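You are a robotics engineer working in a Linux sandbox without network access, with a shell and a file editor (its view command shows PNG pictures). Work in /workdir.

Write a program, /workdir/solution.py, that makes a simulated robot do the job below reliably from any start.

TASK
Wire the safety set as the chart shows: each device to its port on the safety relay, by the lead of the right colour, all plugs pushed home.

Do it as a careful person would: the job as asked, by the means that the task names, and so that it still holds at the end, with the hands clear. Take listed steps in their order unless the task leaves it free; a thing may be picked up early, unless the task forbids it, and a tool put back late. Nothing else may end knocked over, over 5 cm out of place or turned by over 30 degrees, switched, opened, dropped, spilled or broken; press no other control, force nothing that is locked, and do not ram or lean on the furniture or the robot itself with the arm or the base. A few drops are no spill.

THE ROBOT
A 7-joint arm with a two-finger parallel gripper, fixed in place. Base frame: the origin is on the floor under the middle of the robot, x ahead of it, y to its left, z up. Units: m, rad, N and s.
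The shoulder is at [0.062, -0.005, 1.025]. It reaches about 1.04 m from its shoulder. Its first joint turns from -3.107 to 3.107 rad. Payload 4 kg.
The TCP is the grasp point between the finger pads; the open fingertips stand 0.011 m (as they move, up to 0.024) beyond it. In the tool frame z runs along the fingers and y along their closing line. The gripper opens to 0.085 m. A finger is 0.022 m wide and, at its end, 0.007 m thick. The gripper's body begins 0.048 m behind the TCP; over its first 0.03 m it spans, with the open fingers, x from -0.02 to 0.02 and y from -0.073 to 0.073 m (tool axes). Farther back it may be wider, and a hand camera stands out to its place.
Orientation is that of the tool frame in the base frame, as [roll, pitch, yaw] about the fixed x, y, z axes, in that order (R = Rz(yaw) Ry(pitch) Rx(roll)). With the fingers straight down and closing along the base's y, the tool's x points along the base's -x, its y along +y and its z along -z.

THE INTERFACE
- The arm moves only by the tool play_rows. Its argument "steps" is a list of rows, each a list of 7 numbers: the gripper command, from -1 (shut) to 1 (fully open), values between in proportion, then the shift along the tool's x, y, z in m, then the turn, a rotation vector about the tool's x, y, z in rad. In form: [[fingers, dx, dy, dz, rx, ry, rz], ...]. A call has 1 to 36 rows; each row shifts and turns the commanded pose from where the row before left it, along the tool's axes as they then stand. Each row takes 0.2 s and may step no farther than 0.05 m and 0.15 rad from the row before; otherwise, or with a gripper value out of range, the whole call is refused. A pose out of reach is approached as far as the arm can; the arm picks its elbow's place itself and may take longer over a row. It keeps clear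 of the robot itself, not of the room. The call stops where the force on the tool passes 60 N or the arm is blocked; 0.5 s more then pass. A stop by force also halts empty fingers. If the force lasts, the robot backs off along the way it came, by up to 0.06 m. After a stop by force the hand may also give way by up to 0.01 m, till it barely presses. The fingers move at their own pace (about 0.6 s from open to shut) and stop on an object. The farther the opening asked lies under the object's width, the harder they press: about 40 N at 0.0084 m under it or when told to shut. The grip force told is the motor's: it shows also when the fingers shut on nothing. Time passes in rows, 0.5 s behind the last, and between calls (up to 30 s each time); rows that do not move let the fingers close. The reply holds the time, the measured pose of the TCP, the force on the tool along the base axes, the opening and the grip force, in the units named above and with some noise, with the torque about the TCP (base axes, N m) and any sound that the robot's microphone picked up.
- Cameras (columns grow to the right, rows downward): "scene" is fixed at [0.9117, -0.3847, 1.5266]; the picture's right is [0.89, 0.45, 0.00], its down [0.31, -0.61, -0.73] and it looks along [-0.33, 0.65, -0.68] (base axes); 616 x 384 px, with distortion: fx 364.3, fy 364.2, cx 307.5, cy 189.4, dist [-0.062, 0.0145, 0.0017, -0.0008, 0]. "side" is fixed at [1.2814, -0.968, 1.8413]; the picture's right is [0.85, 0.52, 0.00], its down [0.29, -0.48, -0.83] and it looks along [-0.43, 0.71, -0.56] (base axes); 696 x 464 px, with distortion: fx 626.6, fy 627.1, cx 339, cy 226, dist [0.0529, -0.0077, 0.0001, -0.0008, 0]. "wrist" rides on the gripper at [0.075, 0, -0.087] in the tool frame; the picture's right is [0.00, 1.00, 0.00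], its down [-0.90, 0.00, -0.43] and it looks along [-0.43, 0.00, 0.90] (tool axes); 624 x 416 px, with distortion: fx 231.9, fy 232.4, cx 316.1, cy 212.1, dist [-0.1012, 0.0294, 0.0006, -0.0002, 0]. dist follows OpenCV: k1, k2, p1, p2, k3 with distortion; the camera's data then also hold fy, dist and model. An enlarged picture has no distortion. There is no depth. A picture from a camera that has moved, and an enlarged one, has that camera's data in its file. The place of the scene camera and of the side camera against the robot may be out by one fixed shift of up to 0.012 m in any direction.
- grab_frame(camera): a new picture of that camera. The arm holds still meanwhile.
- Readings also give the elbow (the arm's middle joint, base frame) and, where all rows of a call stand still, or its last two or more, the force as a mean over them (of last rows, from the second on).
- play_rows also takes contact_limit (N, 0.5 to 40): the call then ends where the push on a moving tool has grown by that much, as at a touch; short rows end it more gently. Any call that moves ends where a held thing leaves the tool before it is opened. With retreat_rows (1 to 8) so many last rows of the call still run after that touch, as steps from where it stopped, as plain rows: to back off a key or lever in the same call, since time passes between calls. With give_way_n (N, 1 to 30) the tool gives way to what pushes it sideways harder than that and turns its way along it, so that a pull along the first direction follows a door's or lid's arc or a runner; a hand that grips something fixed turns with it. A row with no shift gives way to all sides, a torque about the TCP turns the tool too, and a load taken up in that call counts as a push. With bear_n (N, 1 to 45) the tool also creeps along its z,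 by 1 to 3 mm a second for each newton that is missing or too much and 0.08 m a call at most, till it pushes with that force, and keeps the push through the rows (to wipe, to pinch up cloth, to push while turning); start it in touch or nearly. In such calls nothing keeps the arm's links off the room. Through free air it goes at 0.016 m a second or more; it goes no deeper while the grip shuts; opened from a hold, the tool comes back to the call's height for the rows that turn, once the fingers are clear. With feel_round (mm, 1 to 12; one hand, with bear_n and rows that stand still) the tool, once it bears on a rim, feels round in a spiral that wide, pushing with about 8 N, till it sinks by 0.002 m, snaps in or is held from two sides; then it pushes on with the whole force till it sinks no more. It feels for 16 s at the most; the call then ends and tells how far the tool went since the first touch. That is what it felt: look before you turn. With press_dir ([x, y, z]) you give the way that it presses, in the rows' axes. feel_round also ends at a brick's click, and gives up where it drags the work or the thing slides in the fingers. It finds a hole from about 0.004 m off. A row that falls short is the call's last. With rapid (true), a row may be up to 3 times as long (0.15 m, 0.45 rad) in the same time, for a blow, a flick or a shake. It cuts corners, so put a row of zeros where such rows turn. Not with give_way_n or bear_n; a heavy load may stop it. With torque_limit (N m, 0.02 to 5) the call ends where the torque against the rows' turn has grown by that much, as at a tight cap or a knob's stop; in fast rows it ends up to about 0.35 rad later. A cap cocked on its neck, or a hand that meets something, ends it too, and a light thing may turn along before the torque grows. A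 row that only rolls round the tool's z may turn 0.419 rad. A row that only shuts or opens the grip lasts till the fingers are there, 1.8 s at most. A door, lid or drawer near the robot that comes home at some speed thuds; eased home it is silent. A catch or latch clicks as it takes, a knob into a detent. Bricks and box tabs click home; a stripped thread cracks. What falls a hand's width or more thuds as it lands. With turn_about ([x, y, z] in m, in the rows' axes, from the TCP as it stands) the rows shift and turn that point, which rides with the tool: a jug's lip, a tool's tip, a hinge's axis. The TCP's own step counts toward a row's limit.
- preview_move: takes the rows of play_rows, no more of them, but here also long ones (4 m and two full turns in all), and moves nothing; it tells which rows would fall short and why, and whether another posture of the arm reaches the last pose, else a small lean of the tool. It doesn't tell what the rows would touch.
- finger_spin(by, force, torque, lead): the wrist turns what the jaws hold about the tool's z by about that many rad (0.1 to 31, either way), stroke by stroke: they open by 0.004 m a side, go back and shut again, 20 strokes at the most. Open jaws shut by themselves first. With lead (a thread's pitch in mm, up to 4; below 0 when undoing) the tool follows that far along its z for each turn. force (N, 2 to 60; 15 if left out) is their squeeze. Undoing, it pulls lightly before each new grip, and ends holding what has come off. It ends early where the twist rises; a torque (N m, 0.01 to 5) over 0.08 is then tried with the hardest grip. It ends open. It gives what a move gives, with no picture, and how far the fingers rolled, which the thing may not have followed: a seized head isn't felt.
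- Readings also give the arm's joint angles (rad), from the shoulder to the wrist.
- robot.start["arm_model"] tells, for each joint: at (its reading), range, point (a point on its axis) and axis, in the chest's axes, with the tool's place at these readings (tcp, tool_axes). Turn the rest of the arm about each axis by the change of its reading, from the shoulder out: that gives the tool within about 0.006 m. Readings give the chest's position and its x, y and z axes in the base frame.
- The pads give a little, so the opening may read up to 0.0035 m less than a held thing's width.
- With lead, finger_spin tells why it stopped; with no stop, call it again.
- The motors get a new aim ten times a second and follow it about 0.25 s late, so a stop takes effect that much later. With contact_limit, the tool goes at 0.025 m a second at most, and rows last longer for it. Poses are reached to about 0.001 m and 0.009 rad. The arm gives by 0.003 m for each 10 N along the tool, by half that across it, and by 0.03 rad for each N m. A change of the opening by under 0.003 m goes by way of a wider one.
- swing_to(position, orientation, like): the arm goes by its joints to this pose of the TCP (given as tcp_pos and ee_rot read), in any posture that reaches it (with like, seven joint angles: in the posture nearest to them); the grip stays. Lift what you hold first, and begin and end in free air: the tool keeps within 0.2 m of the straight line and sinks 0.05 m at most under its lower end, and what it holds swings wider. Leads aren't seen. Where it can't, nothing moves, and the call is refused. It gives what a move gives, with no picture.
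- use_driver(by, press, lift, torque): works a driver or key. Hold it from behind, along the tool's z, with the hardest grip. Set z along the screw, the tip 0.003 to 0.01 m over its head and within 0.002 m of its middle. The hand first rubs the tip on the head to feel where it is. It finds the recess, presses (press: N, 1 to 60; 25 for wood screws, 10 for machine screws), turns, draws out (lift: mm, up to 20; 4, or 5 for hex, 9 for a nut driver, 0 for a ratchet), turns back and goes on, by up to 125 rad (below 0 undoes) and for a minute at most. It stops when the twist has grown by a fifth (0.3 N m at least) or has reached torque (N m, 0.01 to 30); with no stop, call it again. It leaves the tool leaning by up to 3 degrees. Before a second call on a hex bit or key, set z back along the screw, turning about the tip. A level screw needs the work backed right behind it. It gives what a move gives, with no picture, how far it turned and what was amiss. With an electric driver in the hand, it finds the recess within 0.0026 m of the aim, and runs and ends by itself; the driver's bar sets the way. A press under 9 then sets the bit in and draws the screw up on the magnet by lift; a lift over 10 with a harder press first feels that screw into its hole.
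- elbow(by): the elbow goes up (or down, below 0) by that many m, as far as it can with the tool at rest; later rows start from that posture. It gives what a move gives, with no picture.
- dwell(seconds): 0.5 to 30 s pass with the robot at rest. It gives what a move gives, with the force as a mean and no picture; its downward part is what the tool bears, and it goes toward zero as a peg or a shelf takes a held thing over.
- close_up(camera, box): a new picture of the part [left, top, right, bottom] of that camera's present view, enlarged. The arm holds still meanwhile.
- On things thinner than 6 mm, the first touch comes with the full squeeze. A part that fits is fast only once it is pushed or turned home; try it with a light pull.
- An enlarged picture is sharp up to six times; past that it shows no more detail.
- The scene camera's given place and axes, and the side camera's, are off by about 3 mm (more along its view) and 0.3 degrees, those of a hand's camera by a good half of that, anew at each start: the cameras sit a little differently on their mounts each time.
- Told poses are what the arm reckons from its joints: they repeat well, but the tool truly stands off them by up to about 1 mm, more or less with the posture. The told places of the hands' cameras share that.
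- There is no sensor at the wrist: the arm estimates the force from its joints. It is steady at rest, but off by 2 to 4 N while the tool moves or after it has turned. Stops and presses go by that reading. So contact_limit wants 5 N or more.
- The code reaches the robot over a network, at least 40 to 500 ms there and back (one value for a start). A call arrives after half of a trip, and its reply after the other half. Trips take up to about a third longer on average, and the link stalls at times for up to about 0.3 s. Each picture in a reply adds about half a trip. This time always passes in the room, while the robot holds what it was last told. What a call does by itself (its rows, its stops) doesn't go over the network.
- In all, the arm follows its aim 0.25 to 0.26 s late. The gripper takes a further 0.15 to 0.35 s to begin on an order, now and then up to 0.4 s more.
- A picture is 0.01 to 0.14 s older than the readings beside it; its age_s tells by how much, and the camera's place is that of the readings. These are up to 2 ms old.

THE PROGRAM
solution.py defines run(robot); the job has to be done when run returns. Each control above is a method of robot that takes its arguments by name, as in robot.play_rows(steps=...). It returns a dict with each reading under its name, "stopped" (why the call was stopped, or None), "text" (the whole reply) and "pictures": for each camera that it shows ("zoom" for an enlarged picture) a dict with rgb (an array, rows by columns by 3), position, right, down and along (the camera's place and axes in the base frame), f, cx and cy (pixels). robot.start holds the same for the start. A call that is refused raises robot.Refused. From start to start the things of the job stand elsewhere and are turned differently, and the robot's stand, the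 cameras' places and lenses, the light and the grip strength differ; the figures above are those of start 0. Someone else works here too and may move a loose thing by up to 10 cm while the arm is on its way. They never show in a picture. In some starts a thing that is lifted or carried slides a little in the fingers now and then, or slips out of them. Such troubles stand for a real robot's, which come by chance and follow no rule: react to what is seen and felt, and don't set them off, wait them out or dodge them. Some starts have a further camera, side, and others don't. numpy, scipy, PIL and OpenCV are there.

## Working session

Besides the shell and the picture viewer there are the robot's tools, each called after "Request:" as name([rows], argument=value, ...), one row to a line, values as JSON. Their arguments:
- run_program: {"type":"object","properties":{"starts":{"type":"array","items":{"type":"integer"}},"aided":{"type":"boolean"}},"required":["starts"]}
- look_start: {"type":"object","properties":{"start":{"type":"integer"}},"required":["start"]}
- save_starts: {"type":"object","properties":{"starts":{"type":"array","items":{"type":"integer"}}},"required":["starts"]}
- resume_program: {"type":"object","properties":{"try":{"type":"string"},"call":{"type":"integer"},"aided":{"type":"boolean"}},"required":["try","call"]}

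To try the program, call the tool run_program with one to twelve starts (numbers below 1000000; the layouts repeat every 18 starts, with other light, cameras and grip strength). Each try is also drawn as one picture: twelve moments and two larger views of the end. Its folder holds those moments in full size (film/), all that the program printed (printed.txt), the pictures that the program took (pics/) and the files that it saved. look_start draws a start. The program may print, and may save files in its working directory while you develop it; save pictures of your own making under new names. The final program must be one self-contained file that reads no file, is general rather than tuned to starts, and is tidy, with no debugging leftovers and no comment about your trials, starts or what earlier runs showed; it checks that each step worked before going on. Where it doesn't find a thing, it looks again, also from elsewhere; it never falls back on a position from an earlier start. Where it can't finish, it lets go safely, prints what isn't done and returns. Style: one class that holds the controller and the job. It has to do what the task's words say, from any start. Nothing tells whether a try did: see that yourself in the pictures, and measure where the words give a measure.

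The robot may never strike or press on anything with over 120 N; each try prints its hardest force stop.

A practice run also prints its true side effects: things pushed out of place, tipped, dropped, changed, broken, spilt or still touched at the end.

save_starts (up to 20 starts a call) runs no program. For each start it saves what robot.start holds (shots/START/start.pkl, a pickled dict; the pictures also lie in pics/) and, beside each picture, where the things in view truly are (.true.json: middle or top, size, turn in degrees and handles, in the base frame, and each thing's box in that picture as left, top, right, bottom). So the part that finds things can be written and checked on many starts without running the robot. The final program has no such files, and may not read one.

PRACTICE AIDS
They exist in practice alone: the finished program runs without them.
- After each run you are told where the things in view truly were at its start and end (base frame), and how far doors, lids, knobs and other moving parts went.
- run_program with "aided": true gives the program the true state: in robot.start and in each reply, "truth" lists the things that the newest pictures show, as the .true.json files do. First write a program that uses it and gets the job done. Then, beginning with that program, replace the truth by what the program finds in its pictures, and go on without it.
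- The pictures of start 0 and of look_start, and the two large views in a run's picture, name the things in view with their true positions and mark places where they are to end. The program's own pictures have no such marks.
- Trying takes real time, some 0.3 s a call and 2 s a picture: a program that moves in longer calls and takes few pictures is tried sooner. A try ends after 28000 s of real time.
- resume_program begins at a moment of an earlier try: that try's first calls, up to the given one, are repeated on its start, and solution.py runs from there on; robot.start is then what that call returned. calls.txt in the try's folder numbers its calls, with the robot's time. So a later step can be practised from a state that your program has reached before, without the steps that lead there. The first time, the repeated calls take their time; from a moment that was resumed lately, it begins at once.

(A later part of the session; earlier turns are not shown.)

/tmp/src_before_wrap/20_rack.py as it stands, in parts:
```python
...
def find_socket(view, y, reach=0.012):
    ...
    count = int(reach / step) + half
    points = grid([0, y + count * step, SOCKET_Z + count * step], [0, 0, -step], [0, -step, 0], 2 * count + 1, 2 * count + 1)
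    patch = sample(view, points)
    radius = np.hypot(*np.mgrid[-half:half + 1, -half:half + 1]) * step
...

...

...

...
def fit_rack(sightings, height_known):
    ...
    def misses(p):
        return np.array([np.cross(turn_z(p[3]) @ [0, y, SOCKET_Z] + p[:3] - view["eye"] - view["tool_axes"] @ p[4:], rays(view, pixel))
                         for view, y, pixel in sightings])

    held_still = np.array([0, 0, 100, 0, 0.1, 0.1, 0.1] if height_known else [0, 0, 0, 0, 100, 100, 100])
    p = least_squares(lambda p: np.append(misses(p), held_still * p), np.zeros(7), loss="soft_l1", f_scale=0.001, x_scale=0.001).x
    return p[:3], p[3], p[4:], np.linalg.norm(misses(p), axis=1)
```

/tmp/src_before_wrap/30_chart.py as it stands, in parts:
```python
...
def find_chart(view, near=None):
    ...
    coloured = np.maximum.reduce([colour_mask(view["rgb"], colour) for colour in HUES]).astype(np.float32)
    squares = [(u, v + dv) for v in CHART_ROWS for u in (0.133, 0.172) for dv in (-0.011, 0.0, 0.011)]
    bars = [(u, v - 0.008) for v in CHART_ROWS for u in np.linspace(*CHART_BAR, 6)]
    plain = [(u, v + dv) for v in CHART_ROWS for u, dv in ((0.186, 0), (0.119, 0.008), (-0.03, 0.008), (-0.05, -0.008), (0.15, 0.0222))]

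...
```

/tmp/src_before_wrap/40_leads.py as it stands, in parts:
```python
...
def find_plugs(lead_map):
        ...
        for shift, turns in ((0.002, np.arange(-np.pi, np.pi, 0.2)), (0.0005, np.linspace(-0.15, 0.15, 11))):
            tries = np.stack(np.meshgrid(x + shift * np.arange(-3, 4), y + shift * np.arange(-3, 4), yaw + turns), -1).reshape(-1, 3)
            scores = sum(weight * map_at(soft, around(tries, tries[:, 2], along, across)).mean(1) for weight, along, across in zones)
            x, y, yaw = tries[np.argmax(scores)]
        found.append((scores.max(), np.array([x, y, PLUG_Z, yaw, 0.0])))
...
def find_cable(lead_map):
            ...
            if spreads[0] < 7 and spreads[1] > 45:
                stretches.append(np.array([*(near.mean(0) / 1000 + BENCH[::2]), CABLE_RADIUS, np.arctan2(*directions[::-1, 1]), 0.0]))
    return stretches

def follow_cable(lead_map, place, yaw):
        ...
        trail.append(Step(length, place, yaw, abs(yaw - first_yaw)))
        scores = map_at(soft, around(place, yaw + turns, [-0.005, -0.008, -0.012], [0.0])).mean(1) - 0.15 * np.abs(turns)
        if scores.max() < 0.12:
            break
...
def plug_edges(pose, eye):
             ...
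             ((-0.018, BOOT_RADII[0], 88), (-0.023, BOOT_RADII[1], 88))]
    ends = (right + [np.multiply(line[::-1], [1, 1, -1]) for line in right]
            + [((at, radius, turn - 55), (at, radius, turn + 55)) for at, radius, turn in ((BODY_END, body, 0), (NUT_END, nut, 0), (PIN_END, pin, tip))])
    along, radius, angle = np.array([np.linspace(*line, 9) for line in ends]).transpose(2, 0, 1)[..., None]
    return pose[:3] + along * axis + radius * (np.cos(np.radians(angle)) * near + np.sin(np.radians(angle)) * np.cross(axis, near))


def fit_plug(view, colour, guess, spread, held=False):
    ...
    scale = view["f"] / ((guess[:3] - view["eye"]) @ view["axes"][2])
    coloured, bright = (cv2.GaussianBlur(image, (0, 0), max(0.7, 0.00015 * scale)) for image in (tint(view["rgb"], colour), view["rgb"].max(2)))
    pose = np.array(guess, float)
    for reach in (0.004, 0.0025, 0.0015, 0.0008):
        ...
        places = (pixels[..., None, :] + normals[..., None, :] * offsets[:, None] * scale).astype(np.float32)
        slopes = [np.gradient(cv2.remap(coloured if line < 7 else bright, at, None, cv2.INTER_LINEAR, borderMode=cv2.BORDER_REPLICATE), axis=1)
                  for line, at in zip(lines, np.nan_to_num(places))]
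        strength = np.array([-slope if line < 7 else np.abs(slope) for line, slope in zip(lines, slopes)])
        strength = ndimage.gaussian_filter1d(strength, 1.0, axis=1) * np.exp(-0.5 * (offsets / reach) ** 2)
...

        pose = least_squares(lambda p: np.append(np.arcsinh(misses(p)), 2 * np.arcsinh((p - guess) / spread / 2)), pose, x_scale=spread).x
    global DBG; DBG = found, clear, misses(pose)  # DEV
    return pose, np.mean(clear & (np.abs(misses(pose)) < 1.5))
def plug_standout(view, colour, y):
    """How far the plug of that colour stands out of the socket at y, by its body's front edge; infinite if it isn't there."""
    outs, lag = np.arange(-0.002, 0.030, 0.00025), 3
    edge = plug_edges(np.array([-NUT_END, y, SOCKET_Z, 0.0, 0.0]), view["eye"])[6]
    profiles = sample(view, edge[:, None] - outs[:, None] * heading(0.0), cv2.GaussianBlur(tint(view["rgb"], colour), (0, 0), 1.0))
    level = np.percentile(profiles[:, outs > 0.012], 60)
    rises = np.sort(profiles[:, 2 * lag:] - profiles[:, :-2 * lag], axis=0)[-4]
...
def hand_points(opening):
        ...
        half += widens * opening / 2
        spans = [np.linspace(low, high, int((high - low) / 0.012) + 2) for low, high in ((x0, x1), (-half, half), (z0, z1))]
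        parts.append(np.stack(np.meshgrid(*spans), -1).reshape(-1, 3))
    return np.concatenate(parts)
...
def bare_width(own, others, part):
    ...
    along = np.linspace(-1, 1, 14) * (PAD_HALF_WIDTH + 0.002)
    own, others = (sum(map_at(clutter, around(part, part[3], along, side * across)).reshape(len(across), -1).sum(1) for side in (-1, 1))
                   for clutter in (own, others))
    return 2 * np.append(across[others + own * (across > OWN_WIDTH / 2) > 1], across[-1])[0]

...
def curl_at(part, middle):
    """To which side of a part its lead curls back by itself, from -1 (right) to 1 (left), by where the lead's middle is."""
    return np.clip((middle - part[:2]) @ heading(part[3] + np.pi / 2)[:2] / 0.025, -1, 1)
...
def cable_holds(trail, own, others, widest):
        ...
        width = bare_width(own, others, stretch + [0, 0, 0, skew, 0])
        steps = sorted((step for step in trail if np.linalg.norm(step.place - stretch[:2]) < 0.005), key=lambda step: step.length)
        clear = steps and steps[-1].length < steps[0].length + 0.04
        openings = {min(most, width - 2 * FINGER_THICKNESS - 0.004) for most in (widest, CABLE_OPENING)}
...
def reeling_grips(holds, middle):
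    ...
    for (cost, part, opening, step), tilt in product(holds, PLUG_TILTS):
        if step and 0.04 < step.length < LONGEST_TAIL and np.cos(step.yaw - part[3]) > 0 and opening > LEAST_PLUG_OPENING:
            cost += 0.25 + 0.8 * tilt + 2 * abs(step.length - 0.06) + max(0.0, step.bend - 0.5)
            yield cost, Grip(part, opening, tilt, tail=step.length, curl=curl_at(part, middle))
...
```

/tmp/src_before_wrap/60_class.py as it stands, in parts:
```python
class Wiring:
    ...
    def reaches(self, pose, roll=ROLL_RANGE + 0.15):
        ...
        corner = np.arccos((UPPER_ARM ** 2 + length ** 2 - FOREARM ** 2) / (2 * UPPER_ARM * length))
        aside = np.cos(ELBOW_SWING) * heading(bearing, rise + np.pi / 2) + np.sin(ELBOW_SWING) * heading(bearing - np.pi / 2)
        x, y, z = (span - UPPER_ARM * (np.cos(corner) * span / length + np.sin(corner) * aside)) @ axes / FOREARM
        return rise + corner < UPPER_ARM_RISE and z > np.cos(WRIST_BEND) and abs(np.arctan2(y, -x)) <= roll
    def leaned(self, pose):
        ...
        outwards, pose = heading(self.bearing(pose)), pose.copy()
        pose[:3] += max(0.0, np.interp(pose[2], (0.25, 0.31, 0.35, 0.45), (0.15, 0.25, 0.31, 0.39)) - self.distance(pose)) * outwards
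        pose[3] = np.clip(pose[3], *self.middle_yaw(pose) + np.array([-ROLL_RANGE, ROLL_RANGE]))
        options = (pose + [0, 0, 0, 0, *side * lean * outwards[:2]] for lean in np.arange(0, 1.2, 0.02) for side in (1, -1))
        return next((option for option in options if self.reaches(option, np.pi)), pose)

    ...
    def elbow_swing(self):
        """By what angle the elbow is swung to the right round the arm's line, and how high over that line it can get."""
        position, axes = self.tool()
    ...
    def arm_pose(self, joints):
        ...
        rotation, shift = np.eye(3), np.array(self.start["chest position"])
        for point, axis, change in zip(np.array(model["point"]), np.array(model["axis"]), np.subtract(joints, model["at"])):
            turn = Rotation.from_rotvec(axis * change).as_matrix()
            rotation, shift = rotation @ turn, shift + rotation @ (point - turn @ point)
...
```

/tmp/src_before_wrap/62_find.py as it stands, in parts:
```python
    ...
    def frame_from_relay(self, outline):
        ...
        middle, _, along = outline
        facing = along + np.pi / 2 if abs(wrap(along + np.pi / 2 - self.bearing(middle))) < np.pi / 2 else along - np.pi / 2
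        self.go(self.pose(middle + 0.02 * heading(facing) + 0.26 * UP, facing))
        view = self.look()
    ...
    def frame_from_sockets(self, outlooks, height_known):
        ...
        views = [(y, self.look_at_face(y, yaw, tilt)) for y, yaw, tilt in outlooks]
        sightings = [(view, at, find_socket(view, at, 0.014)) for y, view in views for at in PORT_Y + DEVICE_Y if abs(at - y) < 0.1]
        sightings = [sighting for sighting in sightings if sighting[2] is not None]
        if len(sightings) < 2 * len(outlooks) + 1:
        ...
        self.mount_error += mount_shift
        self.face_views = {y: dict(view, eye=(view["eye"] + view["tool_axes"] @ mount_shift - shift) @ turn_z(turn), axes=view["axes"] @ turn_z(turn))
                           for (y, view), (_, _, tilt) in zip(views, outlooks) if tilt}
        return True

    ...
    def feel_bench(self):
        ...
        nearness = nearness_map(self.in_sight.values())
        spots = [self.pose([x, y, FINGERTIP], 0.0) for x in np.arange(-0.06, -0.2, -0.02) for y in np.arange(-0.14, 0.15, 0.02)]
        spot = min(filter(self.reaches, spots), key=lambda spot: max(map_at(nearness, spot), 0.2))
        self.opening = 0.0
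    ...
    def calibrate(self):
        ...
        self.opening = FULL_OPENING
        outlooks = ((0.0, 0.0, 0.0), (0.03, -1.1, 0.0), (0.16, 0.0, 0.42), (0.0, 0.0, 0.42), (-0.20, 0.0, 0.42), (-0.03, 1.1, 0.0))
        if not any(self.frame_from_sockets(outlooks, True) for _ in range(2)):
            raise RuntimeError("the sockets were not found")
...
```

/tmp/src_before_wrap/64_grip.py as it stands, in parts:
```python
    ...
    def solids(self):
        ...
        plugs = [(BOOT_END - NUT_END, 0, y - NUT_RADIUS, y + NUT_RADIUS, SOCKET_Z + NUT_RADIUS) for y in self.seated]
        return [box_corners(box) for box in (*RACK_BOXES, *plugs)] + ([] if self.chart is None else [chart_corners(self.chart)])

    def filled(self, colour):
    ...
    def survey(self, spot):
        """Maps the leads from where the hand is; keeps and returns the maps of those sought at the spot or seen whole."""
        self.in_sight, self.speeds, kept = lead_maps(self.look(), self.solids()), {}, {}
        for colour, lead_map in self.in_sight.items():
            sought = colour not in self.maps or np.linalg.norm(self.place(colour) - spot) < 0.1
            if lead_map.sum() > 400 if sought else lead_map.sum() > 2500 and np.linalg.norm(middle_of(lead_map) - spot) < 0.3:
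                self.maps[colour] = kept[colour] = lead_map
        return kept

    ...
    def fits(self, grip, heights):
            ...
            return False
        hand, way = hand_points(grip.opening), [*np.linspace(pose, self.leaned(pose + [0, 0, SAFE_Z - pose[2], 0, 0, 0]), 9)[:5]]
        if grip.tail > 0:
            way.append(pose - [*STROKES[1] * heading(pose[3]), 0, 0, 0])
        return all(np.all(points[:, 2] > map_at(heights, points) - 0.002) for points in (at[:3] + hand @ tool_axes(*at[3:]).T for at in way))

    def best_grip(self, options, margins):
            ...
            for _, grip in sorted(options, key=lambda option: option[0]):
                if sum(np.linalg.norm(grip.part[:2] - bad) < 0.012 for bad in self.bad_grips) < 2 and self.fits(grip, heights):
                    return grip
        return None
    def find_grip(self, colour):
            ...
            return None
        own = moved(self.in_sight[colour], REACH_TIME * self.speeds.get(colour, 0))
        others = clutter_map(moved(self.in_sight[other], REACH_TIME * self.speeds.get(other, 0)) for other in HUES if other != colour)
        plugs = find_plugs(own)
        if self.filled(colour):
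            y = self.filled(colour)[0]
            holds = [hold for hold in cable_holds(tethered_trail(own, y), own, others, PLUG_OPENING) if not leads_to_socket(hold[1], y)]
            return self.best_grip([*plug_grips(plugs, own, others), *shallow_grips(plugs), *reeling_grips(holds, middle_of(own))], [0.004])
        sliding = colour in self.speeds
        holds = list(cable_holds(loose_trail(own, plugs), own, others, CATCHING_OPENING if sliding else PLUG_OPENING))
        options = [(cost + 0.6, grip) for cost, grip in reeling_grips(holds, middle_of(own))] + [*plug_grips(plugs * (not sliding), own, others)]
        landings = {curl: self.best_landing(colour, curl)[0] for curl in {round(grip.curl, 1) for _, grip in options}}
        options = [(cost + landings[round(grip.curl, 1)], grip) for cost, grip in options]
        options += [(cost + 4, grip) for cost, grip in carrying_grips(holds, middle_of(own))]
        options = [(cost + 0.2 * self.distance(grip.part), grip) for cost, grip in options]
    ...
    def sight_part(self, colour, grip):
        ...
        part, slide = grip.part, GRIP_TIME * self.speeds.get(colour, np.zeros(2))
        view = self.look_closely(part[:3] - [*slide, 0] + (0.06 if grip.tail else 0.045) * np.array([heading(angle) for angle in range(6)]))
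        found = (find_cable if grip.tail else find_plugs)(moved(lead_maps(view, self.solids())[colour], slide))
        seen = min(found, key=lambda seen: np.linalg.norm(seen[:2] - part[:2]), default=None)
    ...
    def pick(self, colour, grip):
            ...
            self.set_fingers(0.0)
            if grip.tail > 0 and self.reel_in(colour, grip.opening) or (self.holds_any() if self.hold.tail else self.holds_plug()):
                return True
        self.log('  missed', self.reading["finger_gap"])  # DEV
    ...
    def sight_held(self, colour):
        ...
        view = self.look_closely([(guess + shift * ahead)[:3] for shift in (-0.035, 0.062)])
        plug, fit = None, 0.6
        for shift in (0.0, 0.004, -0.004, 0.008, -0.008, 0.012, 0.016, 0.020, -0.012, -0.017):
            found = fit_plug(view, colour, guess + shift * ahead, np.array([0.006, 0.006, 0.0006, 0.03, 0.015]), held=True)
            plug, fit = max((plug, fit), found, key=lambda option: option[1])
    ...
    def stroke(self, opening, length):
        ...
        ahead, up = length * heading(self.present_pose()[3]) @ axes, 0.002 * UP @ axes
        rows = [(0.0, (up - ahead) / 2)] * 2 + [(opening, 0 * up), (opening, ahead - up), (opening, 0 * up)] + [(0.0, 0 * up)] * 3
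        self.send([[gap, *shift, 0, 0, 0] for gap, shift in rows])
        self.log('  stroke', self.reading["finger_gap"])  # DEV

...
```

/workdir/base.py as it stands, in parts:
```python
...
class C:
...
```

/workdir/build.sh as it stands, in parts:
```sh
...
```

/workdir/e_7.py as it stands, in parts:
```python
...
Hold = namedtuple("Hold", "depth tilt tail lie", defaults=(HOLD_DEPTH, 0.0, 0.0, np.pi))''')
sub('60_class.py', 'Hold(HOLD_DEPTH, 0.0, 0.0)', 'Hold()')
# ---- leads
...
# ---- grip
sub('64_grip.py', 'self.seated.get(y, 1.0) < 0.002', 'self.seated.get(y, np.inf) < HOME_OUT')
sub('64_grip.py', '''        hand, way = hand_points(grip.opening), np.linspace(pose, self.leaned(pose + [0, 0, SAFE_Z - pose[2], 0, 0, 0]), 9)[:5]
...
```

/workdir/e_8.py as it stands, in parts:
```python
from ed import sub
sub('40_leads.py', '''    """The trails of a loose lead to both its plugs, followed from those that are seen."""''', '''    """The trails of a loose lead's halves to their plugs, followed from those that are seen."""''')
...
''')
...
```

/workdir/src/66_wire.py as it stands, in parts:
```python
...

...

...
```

```bash
cd /workdir && cat > /tmp/wrap.py <<'E'
import sys; sys.path.insert(0,'/workdir')
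from ed import sub
# ---- rack
sub('20_rack.py','''    points = grid([0, y + count * step, SOCKET_Z + count * step], [0, 0, -step], [0, -step, 0], 2 * count + 1, 2 * count + 1)
''','''    corner, size = [0, y + count * step, SOCKET_Z + count * step], 2 * count + 1
    points = grid(corner, [0, 0, -step], [0, -step, 0], size, size)
''')
sub('20_rack.py','''        return np.array([np.cross(turn_z(p[3]) @ [0, y, SOCKET_Z] + p[:3] - view["eye"] - view["tool_axes"] @ p[4:], rays(view, pixel))
                         for view, y, pixel in sightings])
''','''        return np.array([np.cross(turn_z(p[3]) @ [0, y, SOCKET_Z] + p[:3] - view["eye"] - view["tool_axes"] @ p[4:],
                                  rays(view, pixel)) for view, y, pixel in sightings])
''')
sub('20_rack.py','''np.zeros(7), loss="soft_l1", f_scale=0.001, x_scale=0.001).x''','''np.zeros(7),
                      loss="soft_l1", f_scale=0.001, x_scale=0.001).x''')
sub('30_chart.py','''for v in CHART_ROWS for u, dv in ((0.186, 0),''','''for v in CHART_ROWS
             for u, dv in ((0.186, 0),''')
# ---- leads
sub('40_leads.py','''            tries = np.stack(np.meshgrid(x + shift * np.arange(-3, 4), y + shift * np.arange(-3, 4), yaw + turns), -1).reshape(-1, 3)
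            scores = sum(weight * map_at(soft, around(tries, tries[:, 2], along, across)).mean(1) for weight, along, across in zones)
''','''            shifts = shift * np.arange(-3, 4)
            tries = np.stack(np.meshgrid(x + shifts, y + shifts, yaw + turns), -1).reshape(-1, 3)
            scores = sum(weight * map_at(soft, around(tries, tries[:, 2], along, across)).mean(1)
                         for weight, along, across in zones)
''')
sub('40_leads.py','''                stretches.append(np.array([*(near.mean(0) / 1000 + BENCH[::2]), CABLE_RADIUS, np.arctan2(*directions[::-1, 1]), 0.0]))
''','''                x, y = near.mean(0) / 1000 + BENCH[::2]
                stretches.append(np.array([x, y, CABLE_RADIUS, np.arctan2(*directions[::-1, 1]), 0.0]))
''')
sub('40_leads.py','''        scores = map_at(soft, around(place, yaw + turns, [-0.005, -0.008, -0.012], [0.0])).mean(1) - 0.15 * np.abs(turns)
''','''        behind = around(place, yaw + turns, [-0.005, -0.008, -0.012], [0.0])
        scores = map_at(soft, behind).mean(1) - 0.15 * np.abs(turns)
''')
sub('40_leads.py','''    ends = (right + [np.multiply(line[::-1], [1, 1, -1]) for line in right]
            + [((at, radius, turn - 55), (at, radius, turn + 55)) for at, radius, turn in ((BODY_END, body, 0), (NUT_END, nut, 0), (PIN_END, pin, tip))])
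    along, radius, angle = np.array([np.linspace(*line, 9) for line in ends]).transpose(2, 0, 1)[..., None]
    return pose[:3] + along * axis + radius * (np.cos(np.radians(angle)) * near + np.sin(np.radians(angle)) * np.cross(axis, near))
''','''    left = [np.multiply(line[::-1], [1, 1, -1]) for line in right]
    across = [((at, radius, turn - 55), (at, radius, turn + 55))
              for at, radius, turn in ((BODY_END, body, 0), (NUT_END, nut, 0), (PIN_END, pin, tip))]
    lines = np.array([np.linspace(*ends, 9) for ends in right + left + across])
    along, radius, degrees = lines.transpose(2, 0, 1)[..., None]
    angle = np.radians(degrees)
    return pose[:3] + along * axis + radius * (np.cos(angle) * near + np.sin(angle) * np.cross(axis, near))
''')
sub('40_leads.py','''0.00015 * scale)) for image in (tint''','''0.00015 * scale))
                        for image in (tint''')
sub('40_leads.py','''        slopes = [np.gradient(cv2.remap(coloured if line < 7 else bright, at, None, cv2.INTER_LINEAR, borderMode=cv2.BORDER_REPLICATE), axis=1)
                  for line, at in zip(lines, np.nan_to_num(places))]
''','''        profiles = [cv2.remap(coloured if line < 7 else bright, at, None, cv2.INTER_LINEAR,
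                              borderMode=cv2.BORDER_REPLICATE) for line, at in zip(lines, np.nan_to_num(places))]
        slopes = np.gradient(profiles, axis=2)
''')
sub('40_leads.py','''/ spread / 2)), pose, x_scale=spread).x''','''/ spread / 2)),
                             pose, x_scale=spread).x''')
sub('40_leads.py','''"""How far the plug of that colour stands out of the socket at y, by its body's front edge; infinite if it isn't there."""''',
 '''"""How far the plug of that colour stands out of the socket at y; infinite if it isn't there."""''')
sub('40_leads.py','''    profiles = sample(view, edge[:, None] - outs[:, None] * heading(0.0), cv2.GaussianBlur(tint(view["rgb"], colour), (0, 0), 1.0))
''','''    coloured = cv2.GaussianBlur(tint(view["rgb"], colour), (0, 0), 1.0)
    profiles = sample(view, edge[:, None] - outs[:, None] * heading(0.0), coloured)
''')
sub('40_leads.py','''/ 0.012) + 2) for low, high in ((x0''','''/ 0.012) + 2)
                 for low, high in ((x0''')
sub('40_leads.py','''    own, others = (sum(map_at(clutter, around(part, part[3], along, side * across)).reshape(len(across), -1).sum(1) for side in (-1, 1))
                   for clutter in (own, others))
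''','''    sides = np.array([around(part, part[3], along, side * across).reshape(len(across), -1, 2) for side in (-1, 1)])
    own, others = (map_at(clutter, sides).sum((0, 2)) for clutter in (own, others))
''')
sub('40_leads.py','''"""To which side of a part its lead curls back by itself, from -1 (right) to 1 (left), by where the lead's middle is."""''',
 '''"""To which side of a part a lead with that middle curls back by itself, from -1 (right) to 1 (left)."""''')
sub('40_leads.py','''        steps = sorted((step for step in trail if np.linalg.norm(step.place - stretch[:2]) < 0.005), key=lambda step: step.length)
''','''        steps = [step for step in trail if np.linalg.norm(step.place - stretch[:2]) < 0.005]
        steps.sort(key=lambda step: step.length)
''')
sub('40_leads.py','''        if step and 0.04 < step.length < LONGEST_TAIL and np.cos(step.yaw - part[3]) > 0 and opening > LEAST_PLUG_OPENING:
''','''        faces_plug = step and np.cos(step.yaw - part[3]) > 0
        if faces_plug and 0.04 < step.length < LONGEST_TAIL and opening > LEAST_PLUG_OPENING:
''')
# ---- class
sub('60_class.py','''        aside = np.cos(ELBOW_SWING) * heading(bearing, rise + np.pi / 2) + np.sin(ELBOW_SWING) * heading(bearing - np.pi / 2)
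''','''        up, right = heading(bearing, rise + np.pi / 2), heading(bearing - np.pi / 2)
        aside = np.cos(ELBOW_SWING) * up + np.sin(ELBOW_SWING) * right
''')
sub('60_class.py','''        pose[:3] += max(0.0, np.interp(pose[2], (0.25, 0.31, 0.35, 0.45), (0.15, 0.25, 0.31, 0.39)) - self.distance(pose)) * outwards
''','''        nearest = np.interp(pose[2], (0.25, 0.31, 0.35, 0.45), (0.15, 0.25, 0.31, 0.39))
        pose[:3] += max(0.0, nearest - self.distance(pose)) * outwards
''')
sub('60_class.py','''*side * lean * outwards[:2]] for lean in''','''*side * lean * outwards[:2]]
                   for lean in''')
sub('60_class.py','''"""By what angle the elbow is swung to the right round the arm's line, and how high over that line it can get."""''',
 '''"""The elbow's swing to the right round the arm's line, and how high over that line it can get."""''')
sub('60_class.py','''        for point, axis, change in zip(np.array(model["point"]), np.array(model["axis"]), np.subtract(joints, model["at"])):
''','''        changes = np.subtract(joints, model["at"])
        for point, axis, change in zip(np.array(model["point"]), np.array(model["axis"]), changes):
''')
# ---- find
sub('62_find.py','''        facing = along + np.pi / 2 if abs(wrap(along + np.pi / 2 - self.bearing(middle))) < np.pi / 2 else along - np.pi / 2
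''','''        facing = along + (np.pi / 2 if np.sin(self.bearing(middle) - along) > 0 else -np.pi / 2)
''')
sub('62_find.py','''find_socket(view, at, 0.014)) for y, view in views''','''find_socket(view, at, 0.014))
                     for y, view in views''')
sub('62_find.py','''        self.face_views = {y: dict(view, eye=(view["eye"] + view["tool_axes"] @ mount_shift - shift) @ turn_z(turn), axes=view["axes"] @ turn_z(turn))
                           for (y, view), (_, _, tilt) in zip(views, outlooks) if tilt}
''','''        for _, view in views:
            view["eye"] = (view["eye"] + view["tool_axes"] @ mount_shift - shift) @ turn_z(turn)
            view["axes"] = view["axes"] @ turn_z(turn)
        self.face_views = {y: view for (y, view), (_, _, tilt) in zip(views, outlooks) if tilt}
''')
sub('62_find.py','''FINGERTIP], 0.0) for x in np.arange(-0.06''','''FINGERTIP], 0.0)
                 for x in np.arange(-0.06''')
sub('62_find.py','''(0.16, 0.0, 0.42), (0.0, 0.0, 0.42), (-0.20''','''(0.16, 0.0, 0.42),
                    (0.0, 0.0, 0.42), (-0.20''')
# ---- grip
sub('64_grip.py','''        return [box_corners(box) for box in (*RACK_BOXES, *plugs)] + ([] if self.chart is None else [chart_corners(self.chart)])
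''','''        chart = [] if self.chart is None else [chart_corners(self.chart)]
        return [box_corners(box) for box in (*RACK_BOXES, *plugs)] + chart
''')
sub('64_grip.py','''"""Maps the leads from where the hand is; keeps and returns the maps of those sought at the spot or seen whole."""''',
 '''"""Maps the leads in sight; keeps and returns the maps of those sought at the spot or seen whole."""''')
sub('64_grip.py','''            sought = colour not in self.maps or np.linalg.norm(self.place(colour) - spot) < 0.1
            if lead_map.sum() > 400 if sought else lead_map.sum() > 2500 and np.linalg.norm(middle_of(lead_map) - spot) < 0.3:
''','''            sought = colour not in self.maps or np.linalg.norm(self.place(colour) - spot) < 0.1
            whole = lead_map.sum() > 2500 and np.linalg.norm(middle_of(lead_map) - spot) < 0.3
            if whole or sought and lead_map.sum() > 400:
''')
sub('64_grip.py','''        hand, way = hand_points(grip.opening), [*np.linspace(pose, self.leaned(pose + [0, 0, SAFE_Z - pose[2], 0, 0, 0]), 9)[:5]]
''','''        hand, above = hand_points(grip.opening), self.leaned(pose + [0, 0, SAFE_Z - pose[2], 0, 0, 0])
        way = [*np.linspace(pose, above, 9)[:5]]
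''')
sub('64_grip.py','''        return all(np.all(points[:, 2] > map_at(heights, points) - 0.002) for points in (at[:3] + hand @ tool_axes(*at[3:]).T for at in way))
''','''        hands = (at[:3] + hand @ tool_axes(*at[3:]).T for at in way)
        return all(np.all(points[:, 2] > map_at(heights, points) - 0.002) for points in hands)
''')
sub('64_grip.py','''                if sum(np.linalg.norm(grip.part[:2] - bad) < 0.012 for bad in self.bad_grips) < 2 and self.fits(grip, heights):
''','''                failures = sum(np.linalg.norm(grip.part[:2] - bad) < 0.012 for bad in self.bad_grips)
                if failures < 2 and self.fits(grip, heights):
''')
sub('64_grip.py','''        own = moved(self.in_sight[colour], REACH_TIME * self.speeds.get(colour, 0))
        others = clutter_map(moved(self.in_sight[other], REACH_TIME * self.speeds.get(other, 0)) for other in HUES if other != colour)
        plugs = find_plugs(own)
''','''        maps = {lead: moved(self.in_sight[lead], REACH_TIME * self.speeds.get(lead, 0)) for lead in HUES}
        own = maps.pop(colour)
        others, plugs, middle = clutter_map(maps.values()), find_plugs(own), middle_of(own)
''')
sub('64_grip.py','''            holds = [hold for hold in cable_holds(tethered_trail(own, y), own, others, PLUG_OPENING) if not leads_to_socket(hold[1], y)]
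            return self.best_grip([*plug_grips(plugs, own, others), *shallow_grips(plugs), *reeling_grips(holds, middle_of(own))], [0.004])
''','''            holds = cable_holds(tethered_trail(own, y), own, others, PLUG_OPENING)
            holds = [hold for hold in holds if not leads_to_socket(hold[1], y)]
            options = [*plug_grips(plugs, own, others), *shallow_grips(plugs), *reeling_grips(holds, middle)]
            return self.best_grip(options, [0.004])
''')
sub('64_grip.py','''        options = [(cost + 0.6, grip) for cost, grip in reeling_grips(holds, middle_of(own))] + [*plug_grips(plugs * (not sliding), own, others)]
''','''        options = [(cost + 0.6, grip) for cost, grip in reeling_grips(holds, middle)]
        options += [] if sliding else plug_grips(plugs, own, others)
''')
sub('64_grip.py','''carrying_grips(holds, middle_of(own))]''','''carrying_grips(holds, middle)]''')
sub('64_grip.py','''        view = self.look_closely(part[:3] - [*slide, 0] + (0.06 if grip.tail else 0.045) * np.array([heading(angle) for angle in range(6)]))
''','''        ring = (0.06 if grip.tail else 0.045) * np.array([heading(angle) for angle in range(6)])
        view = self.look_closely(part[:3] - [*slide, 0] + ring)
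''')
sub('64_grip.py','''            if grip.tail > 0 and self.reel_in(colour, grip.opening) or (self.holds_any() if self.hold.tail else self.holds_plug()):
''','''            reeled = grip.tail > 0 and self.reel_in(colour, grip.opening)
            if reeled or (self.holds_any() if self.hold.tail else self.holds_plug()):
''')
sub('64_grip.py','''        plug, fit = None, 0.6
''','''        plug, fit, spread = None, 0.6, np.array([0.006, 0.006, 0.0006, 0.03, 0.015])
''')
sub('64_grip.py','''guess + shift * ahead, np.array([0.006, 0.006, 0.0006, 0.03, 0.015]), held=True)''','''guess + shift * ahead, spread, held=True)''')
sub('64_grip.py','''        rows = [(0.0, (up - ahead) / 2)] * 2 + [(opening, 0 * up), (opening, ahead - up), (opening, 0 * up)] + [(0.0, 0 * up)] * 3
        self.send([[gap, *shift, 0, 0, 0] for gap, shift in rows])
''','''        still = np.zeros(3)
        draw, shut = [(0.0, (up - ahead) / 2)] * 2, [(0.0, still)] * 3
        rows = [*draw, (opening, still), (opening, ahead - up), (opening, still), *shut]
        self.send([[gap, *shift, 0, 0, 0] for gap, shift in rows])
''')
# ---- wire
sub('66_wire.py','''        return (self.go(np.array([min(above[0], LANDING_X), *above[1:]]), above, way[0], step=0.045, gently=True, still=3)
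''','''        in_front = np.array([min(above[0], LANDING_X), *above[1:]])
        return (self.go(in_front, above, way[0], step=0.045, gently=True, still=3)
''')
sub('66_wire.py','''"""Lays the held lead out where it has room to splay, to curl up and to slide on, well away from the bench's edge."""''',
 '''"""Lays the held lead out where it has room to splay, to curl up and to slide on, away from the bench's edge."""''')
sub('66_wire.py','''        nearness, crowded, heights = self.nearness(colour), height_map(self.solids(), 0.025), height_map(self.solids(), 0.015)
''','''        nearness = self.nearness(colour)
        crowded, heights = height_map(self.solids(), 0.025), height_map(self.solids(), 0.015)
''')
sub('66_wire.py','''        for x, y, yaw in product(np.arange(-0.14, 0.05, 0.02), np.arange(-0.52, 0.47, 0.03), np.linspace(-0.5, 0.5, 17) * np.pi):
''','''        yaws = np.linspace(-0.5, 0.5, 17) * np.pi
        for x, y, yaw in product(np.arange(-0.14, 0.05, 0.02), np.arange(-0.52, 0.47, 0.03), yaws):
''')
sub('66_wire.py','''                cost = map_at(nearness, strip).max() + map_at(nearness, fan).mean() + 2 * np.mean(map_at(crowded, fan) > 0)
                cost += 20 * overhang(fan, 0.04) + 3 * overhang(run_out, 0.04) + self.distance(end) + self.distance(run_out)
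''','''                cost = map_at(nearness, strip).max() + map_at(nearness, fan).mean()
                cost += 2 * np.mean(map_at(crowded, fan) > 0) + 20 * overhang(fan, 0.04) + 3 * overhang(run_out, 0.04)
                cost += self.distance(end) + self.distance(run_out)
''')
sub('66_wire.py','''        spot = min(spots, key=lambda spot: map_at(nearness, spot) + 3 * abs(spot[0] - LANDING_X) + 2 * (not self.reaches(spot)))
''','''        costs = [map_at(nearness, spot) + 3 * abs(spot[0] - LANDING_X) + 2 * (not self.reaches(spot)) for spot in spots]
        spot = spots[np.argmin(costs)]
''')
sub('66_wire.py','''                near = map_at(nearness, [[x, first + side * (LAID_LENGTH + beyond)] for beyond in np.arange(-0.03, 0.17, 0.01)])
''','''                near = map_at(nearness, [[x, first + side * at] for at in LAID_LENGTH + np.arange(-0.03, 0.17, 0.01)])
''')
sub('66_wire.py','''        plug_in, lay_down = (self.connect_second, self.lay_aside) if self.filled(colour) else (self.connect_first, self.park)
''','''        tethered = self.filled(colour)
        plug_in, lay_down = (self.connect_second, self.lay_aside) if tethered else (self.connect_first, self.park)
''')
sub('66_wire.py','''        stirs = any(nearness[self.maps[other] > 0].max() > 0.5 and self.distance(self.place(other)) > self.distance(self.place(colour))
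                    for other in self.sockets if other in self.maps and not self.filled(other))
''','''        loose, out = [other for other in self.maps if not self.filled(other)], self.distance(self.place(colour))
        farther = [other for other in loose if self.distance(self.place(other)) > out]
        stirs = any(nearness[self.maps[other] > 0].max() > 0.5 for other in farther)
''')
E
./build.sh; (python3 t27.py 28 116 134 90 75 > /tmp/a27.txt; python3 t19.py 28 teth 86 82 > /tmp/a19.txt; ) 2>&1 | tail -3; python3 /tmp/wrap.py && ./build.sh && (python3 t27.py 28 116 134 90 75 > /tmp/b27.txt; python3 t19.py 28 teth 86 82 > /tmp/b19.txt) 2>&1 | tail -3; wc -l /tmp/[ab]27.txt /tmp/[ab]19.txt; diff /tmp/a27.txt /tmp/b27.txt | head; diff /tmp/a19.txt /tmp/b19.txt | head;  ./build.sh final; python3 chk.py 120 | tail -4
```

```text
  23 /tmp/a27.txt
  23 /tmp/b27.txt
   1 /tmp/a19.txt
   1 /tmp/b19.txt
  48 total
unused globals set()
undefined attrs set()
unused set()
long lines []
```

```bash
cd /workdir && cat /tmp/a19.txt | cut -c1-200; ./build.sh; cat > /tmp/eq.py <<'E'
import sys, importlib.util, numpy as np, subprocess, re
sys.path.insert(0,'/workdir')
from dv import lv
def load(p,n):
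    s=importlib.util.spec_from_file_location(n,p); m=importlib.util.module_from_spec(s); s.loader.exec_module(m); return m
A=load('/workdir/runs/028_start86/solution.py','A'); B=load('/workdir/solution.py','B')
L=open('/workdir/runs/028_start86/log.txt').read()
for m in list(re.finditer(r'pick \S+ (\w+) \[([^]]*)\][^\n]*\n(?:  [^\n]*\n)*?  fit (\d+)',L))[:4]:
    c,g,k=m.group(1),np.r_[np.array(m.group(2).split(),float),0],int(m.group(3))
    v=lv((28,86),k); sp=np.array([.005,.005,.005,.1,.1])
    print(c,k,A.fit_plug(v,c,g,sp)[0]-B.fit_plug(v,c,g,sp)[0])
    own=A.lead_maps(v,[])[c]
    print([A.bare_width(own,own*0,p)-B.bare_width(own,own*0,p) for p in A.find_plugs(own)+A.find_cable(own)], [a-b for a,b in zip(A.find_plugs(own),B.find_plugs(own))])
E
python3 /tmp/eq.py
```

```text
7 2
orange 28 [0. 0. 0. 0. 0.]
[np.float64(0.0), np.float64(0.0), np.float64(0.0)] [array([0., 0., 0., 0., 0.])]
orange 38 [0. 0. 0. 0. 0.]
[np.float64(0.0), np.float64(0.0)] [array([0., 0., 0., 0., 0.])]
red 48 [0. 0. 0. 0. 0.]
[np.float64(0.0), np.float64(0.0), np.float64(0.0), np.float64(0.0), np.float64(0.0)] [array([0., 0., 0., 0., 0.])]
red 58 [0. 0. 0. 0. 0.]
[np.float64(0.0), np.float64(0.0)] [array([0., 0., 0., 0., 0.])]
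```

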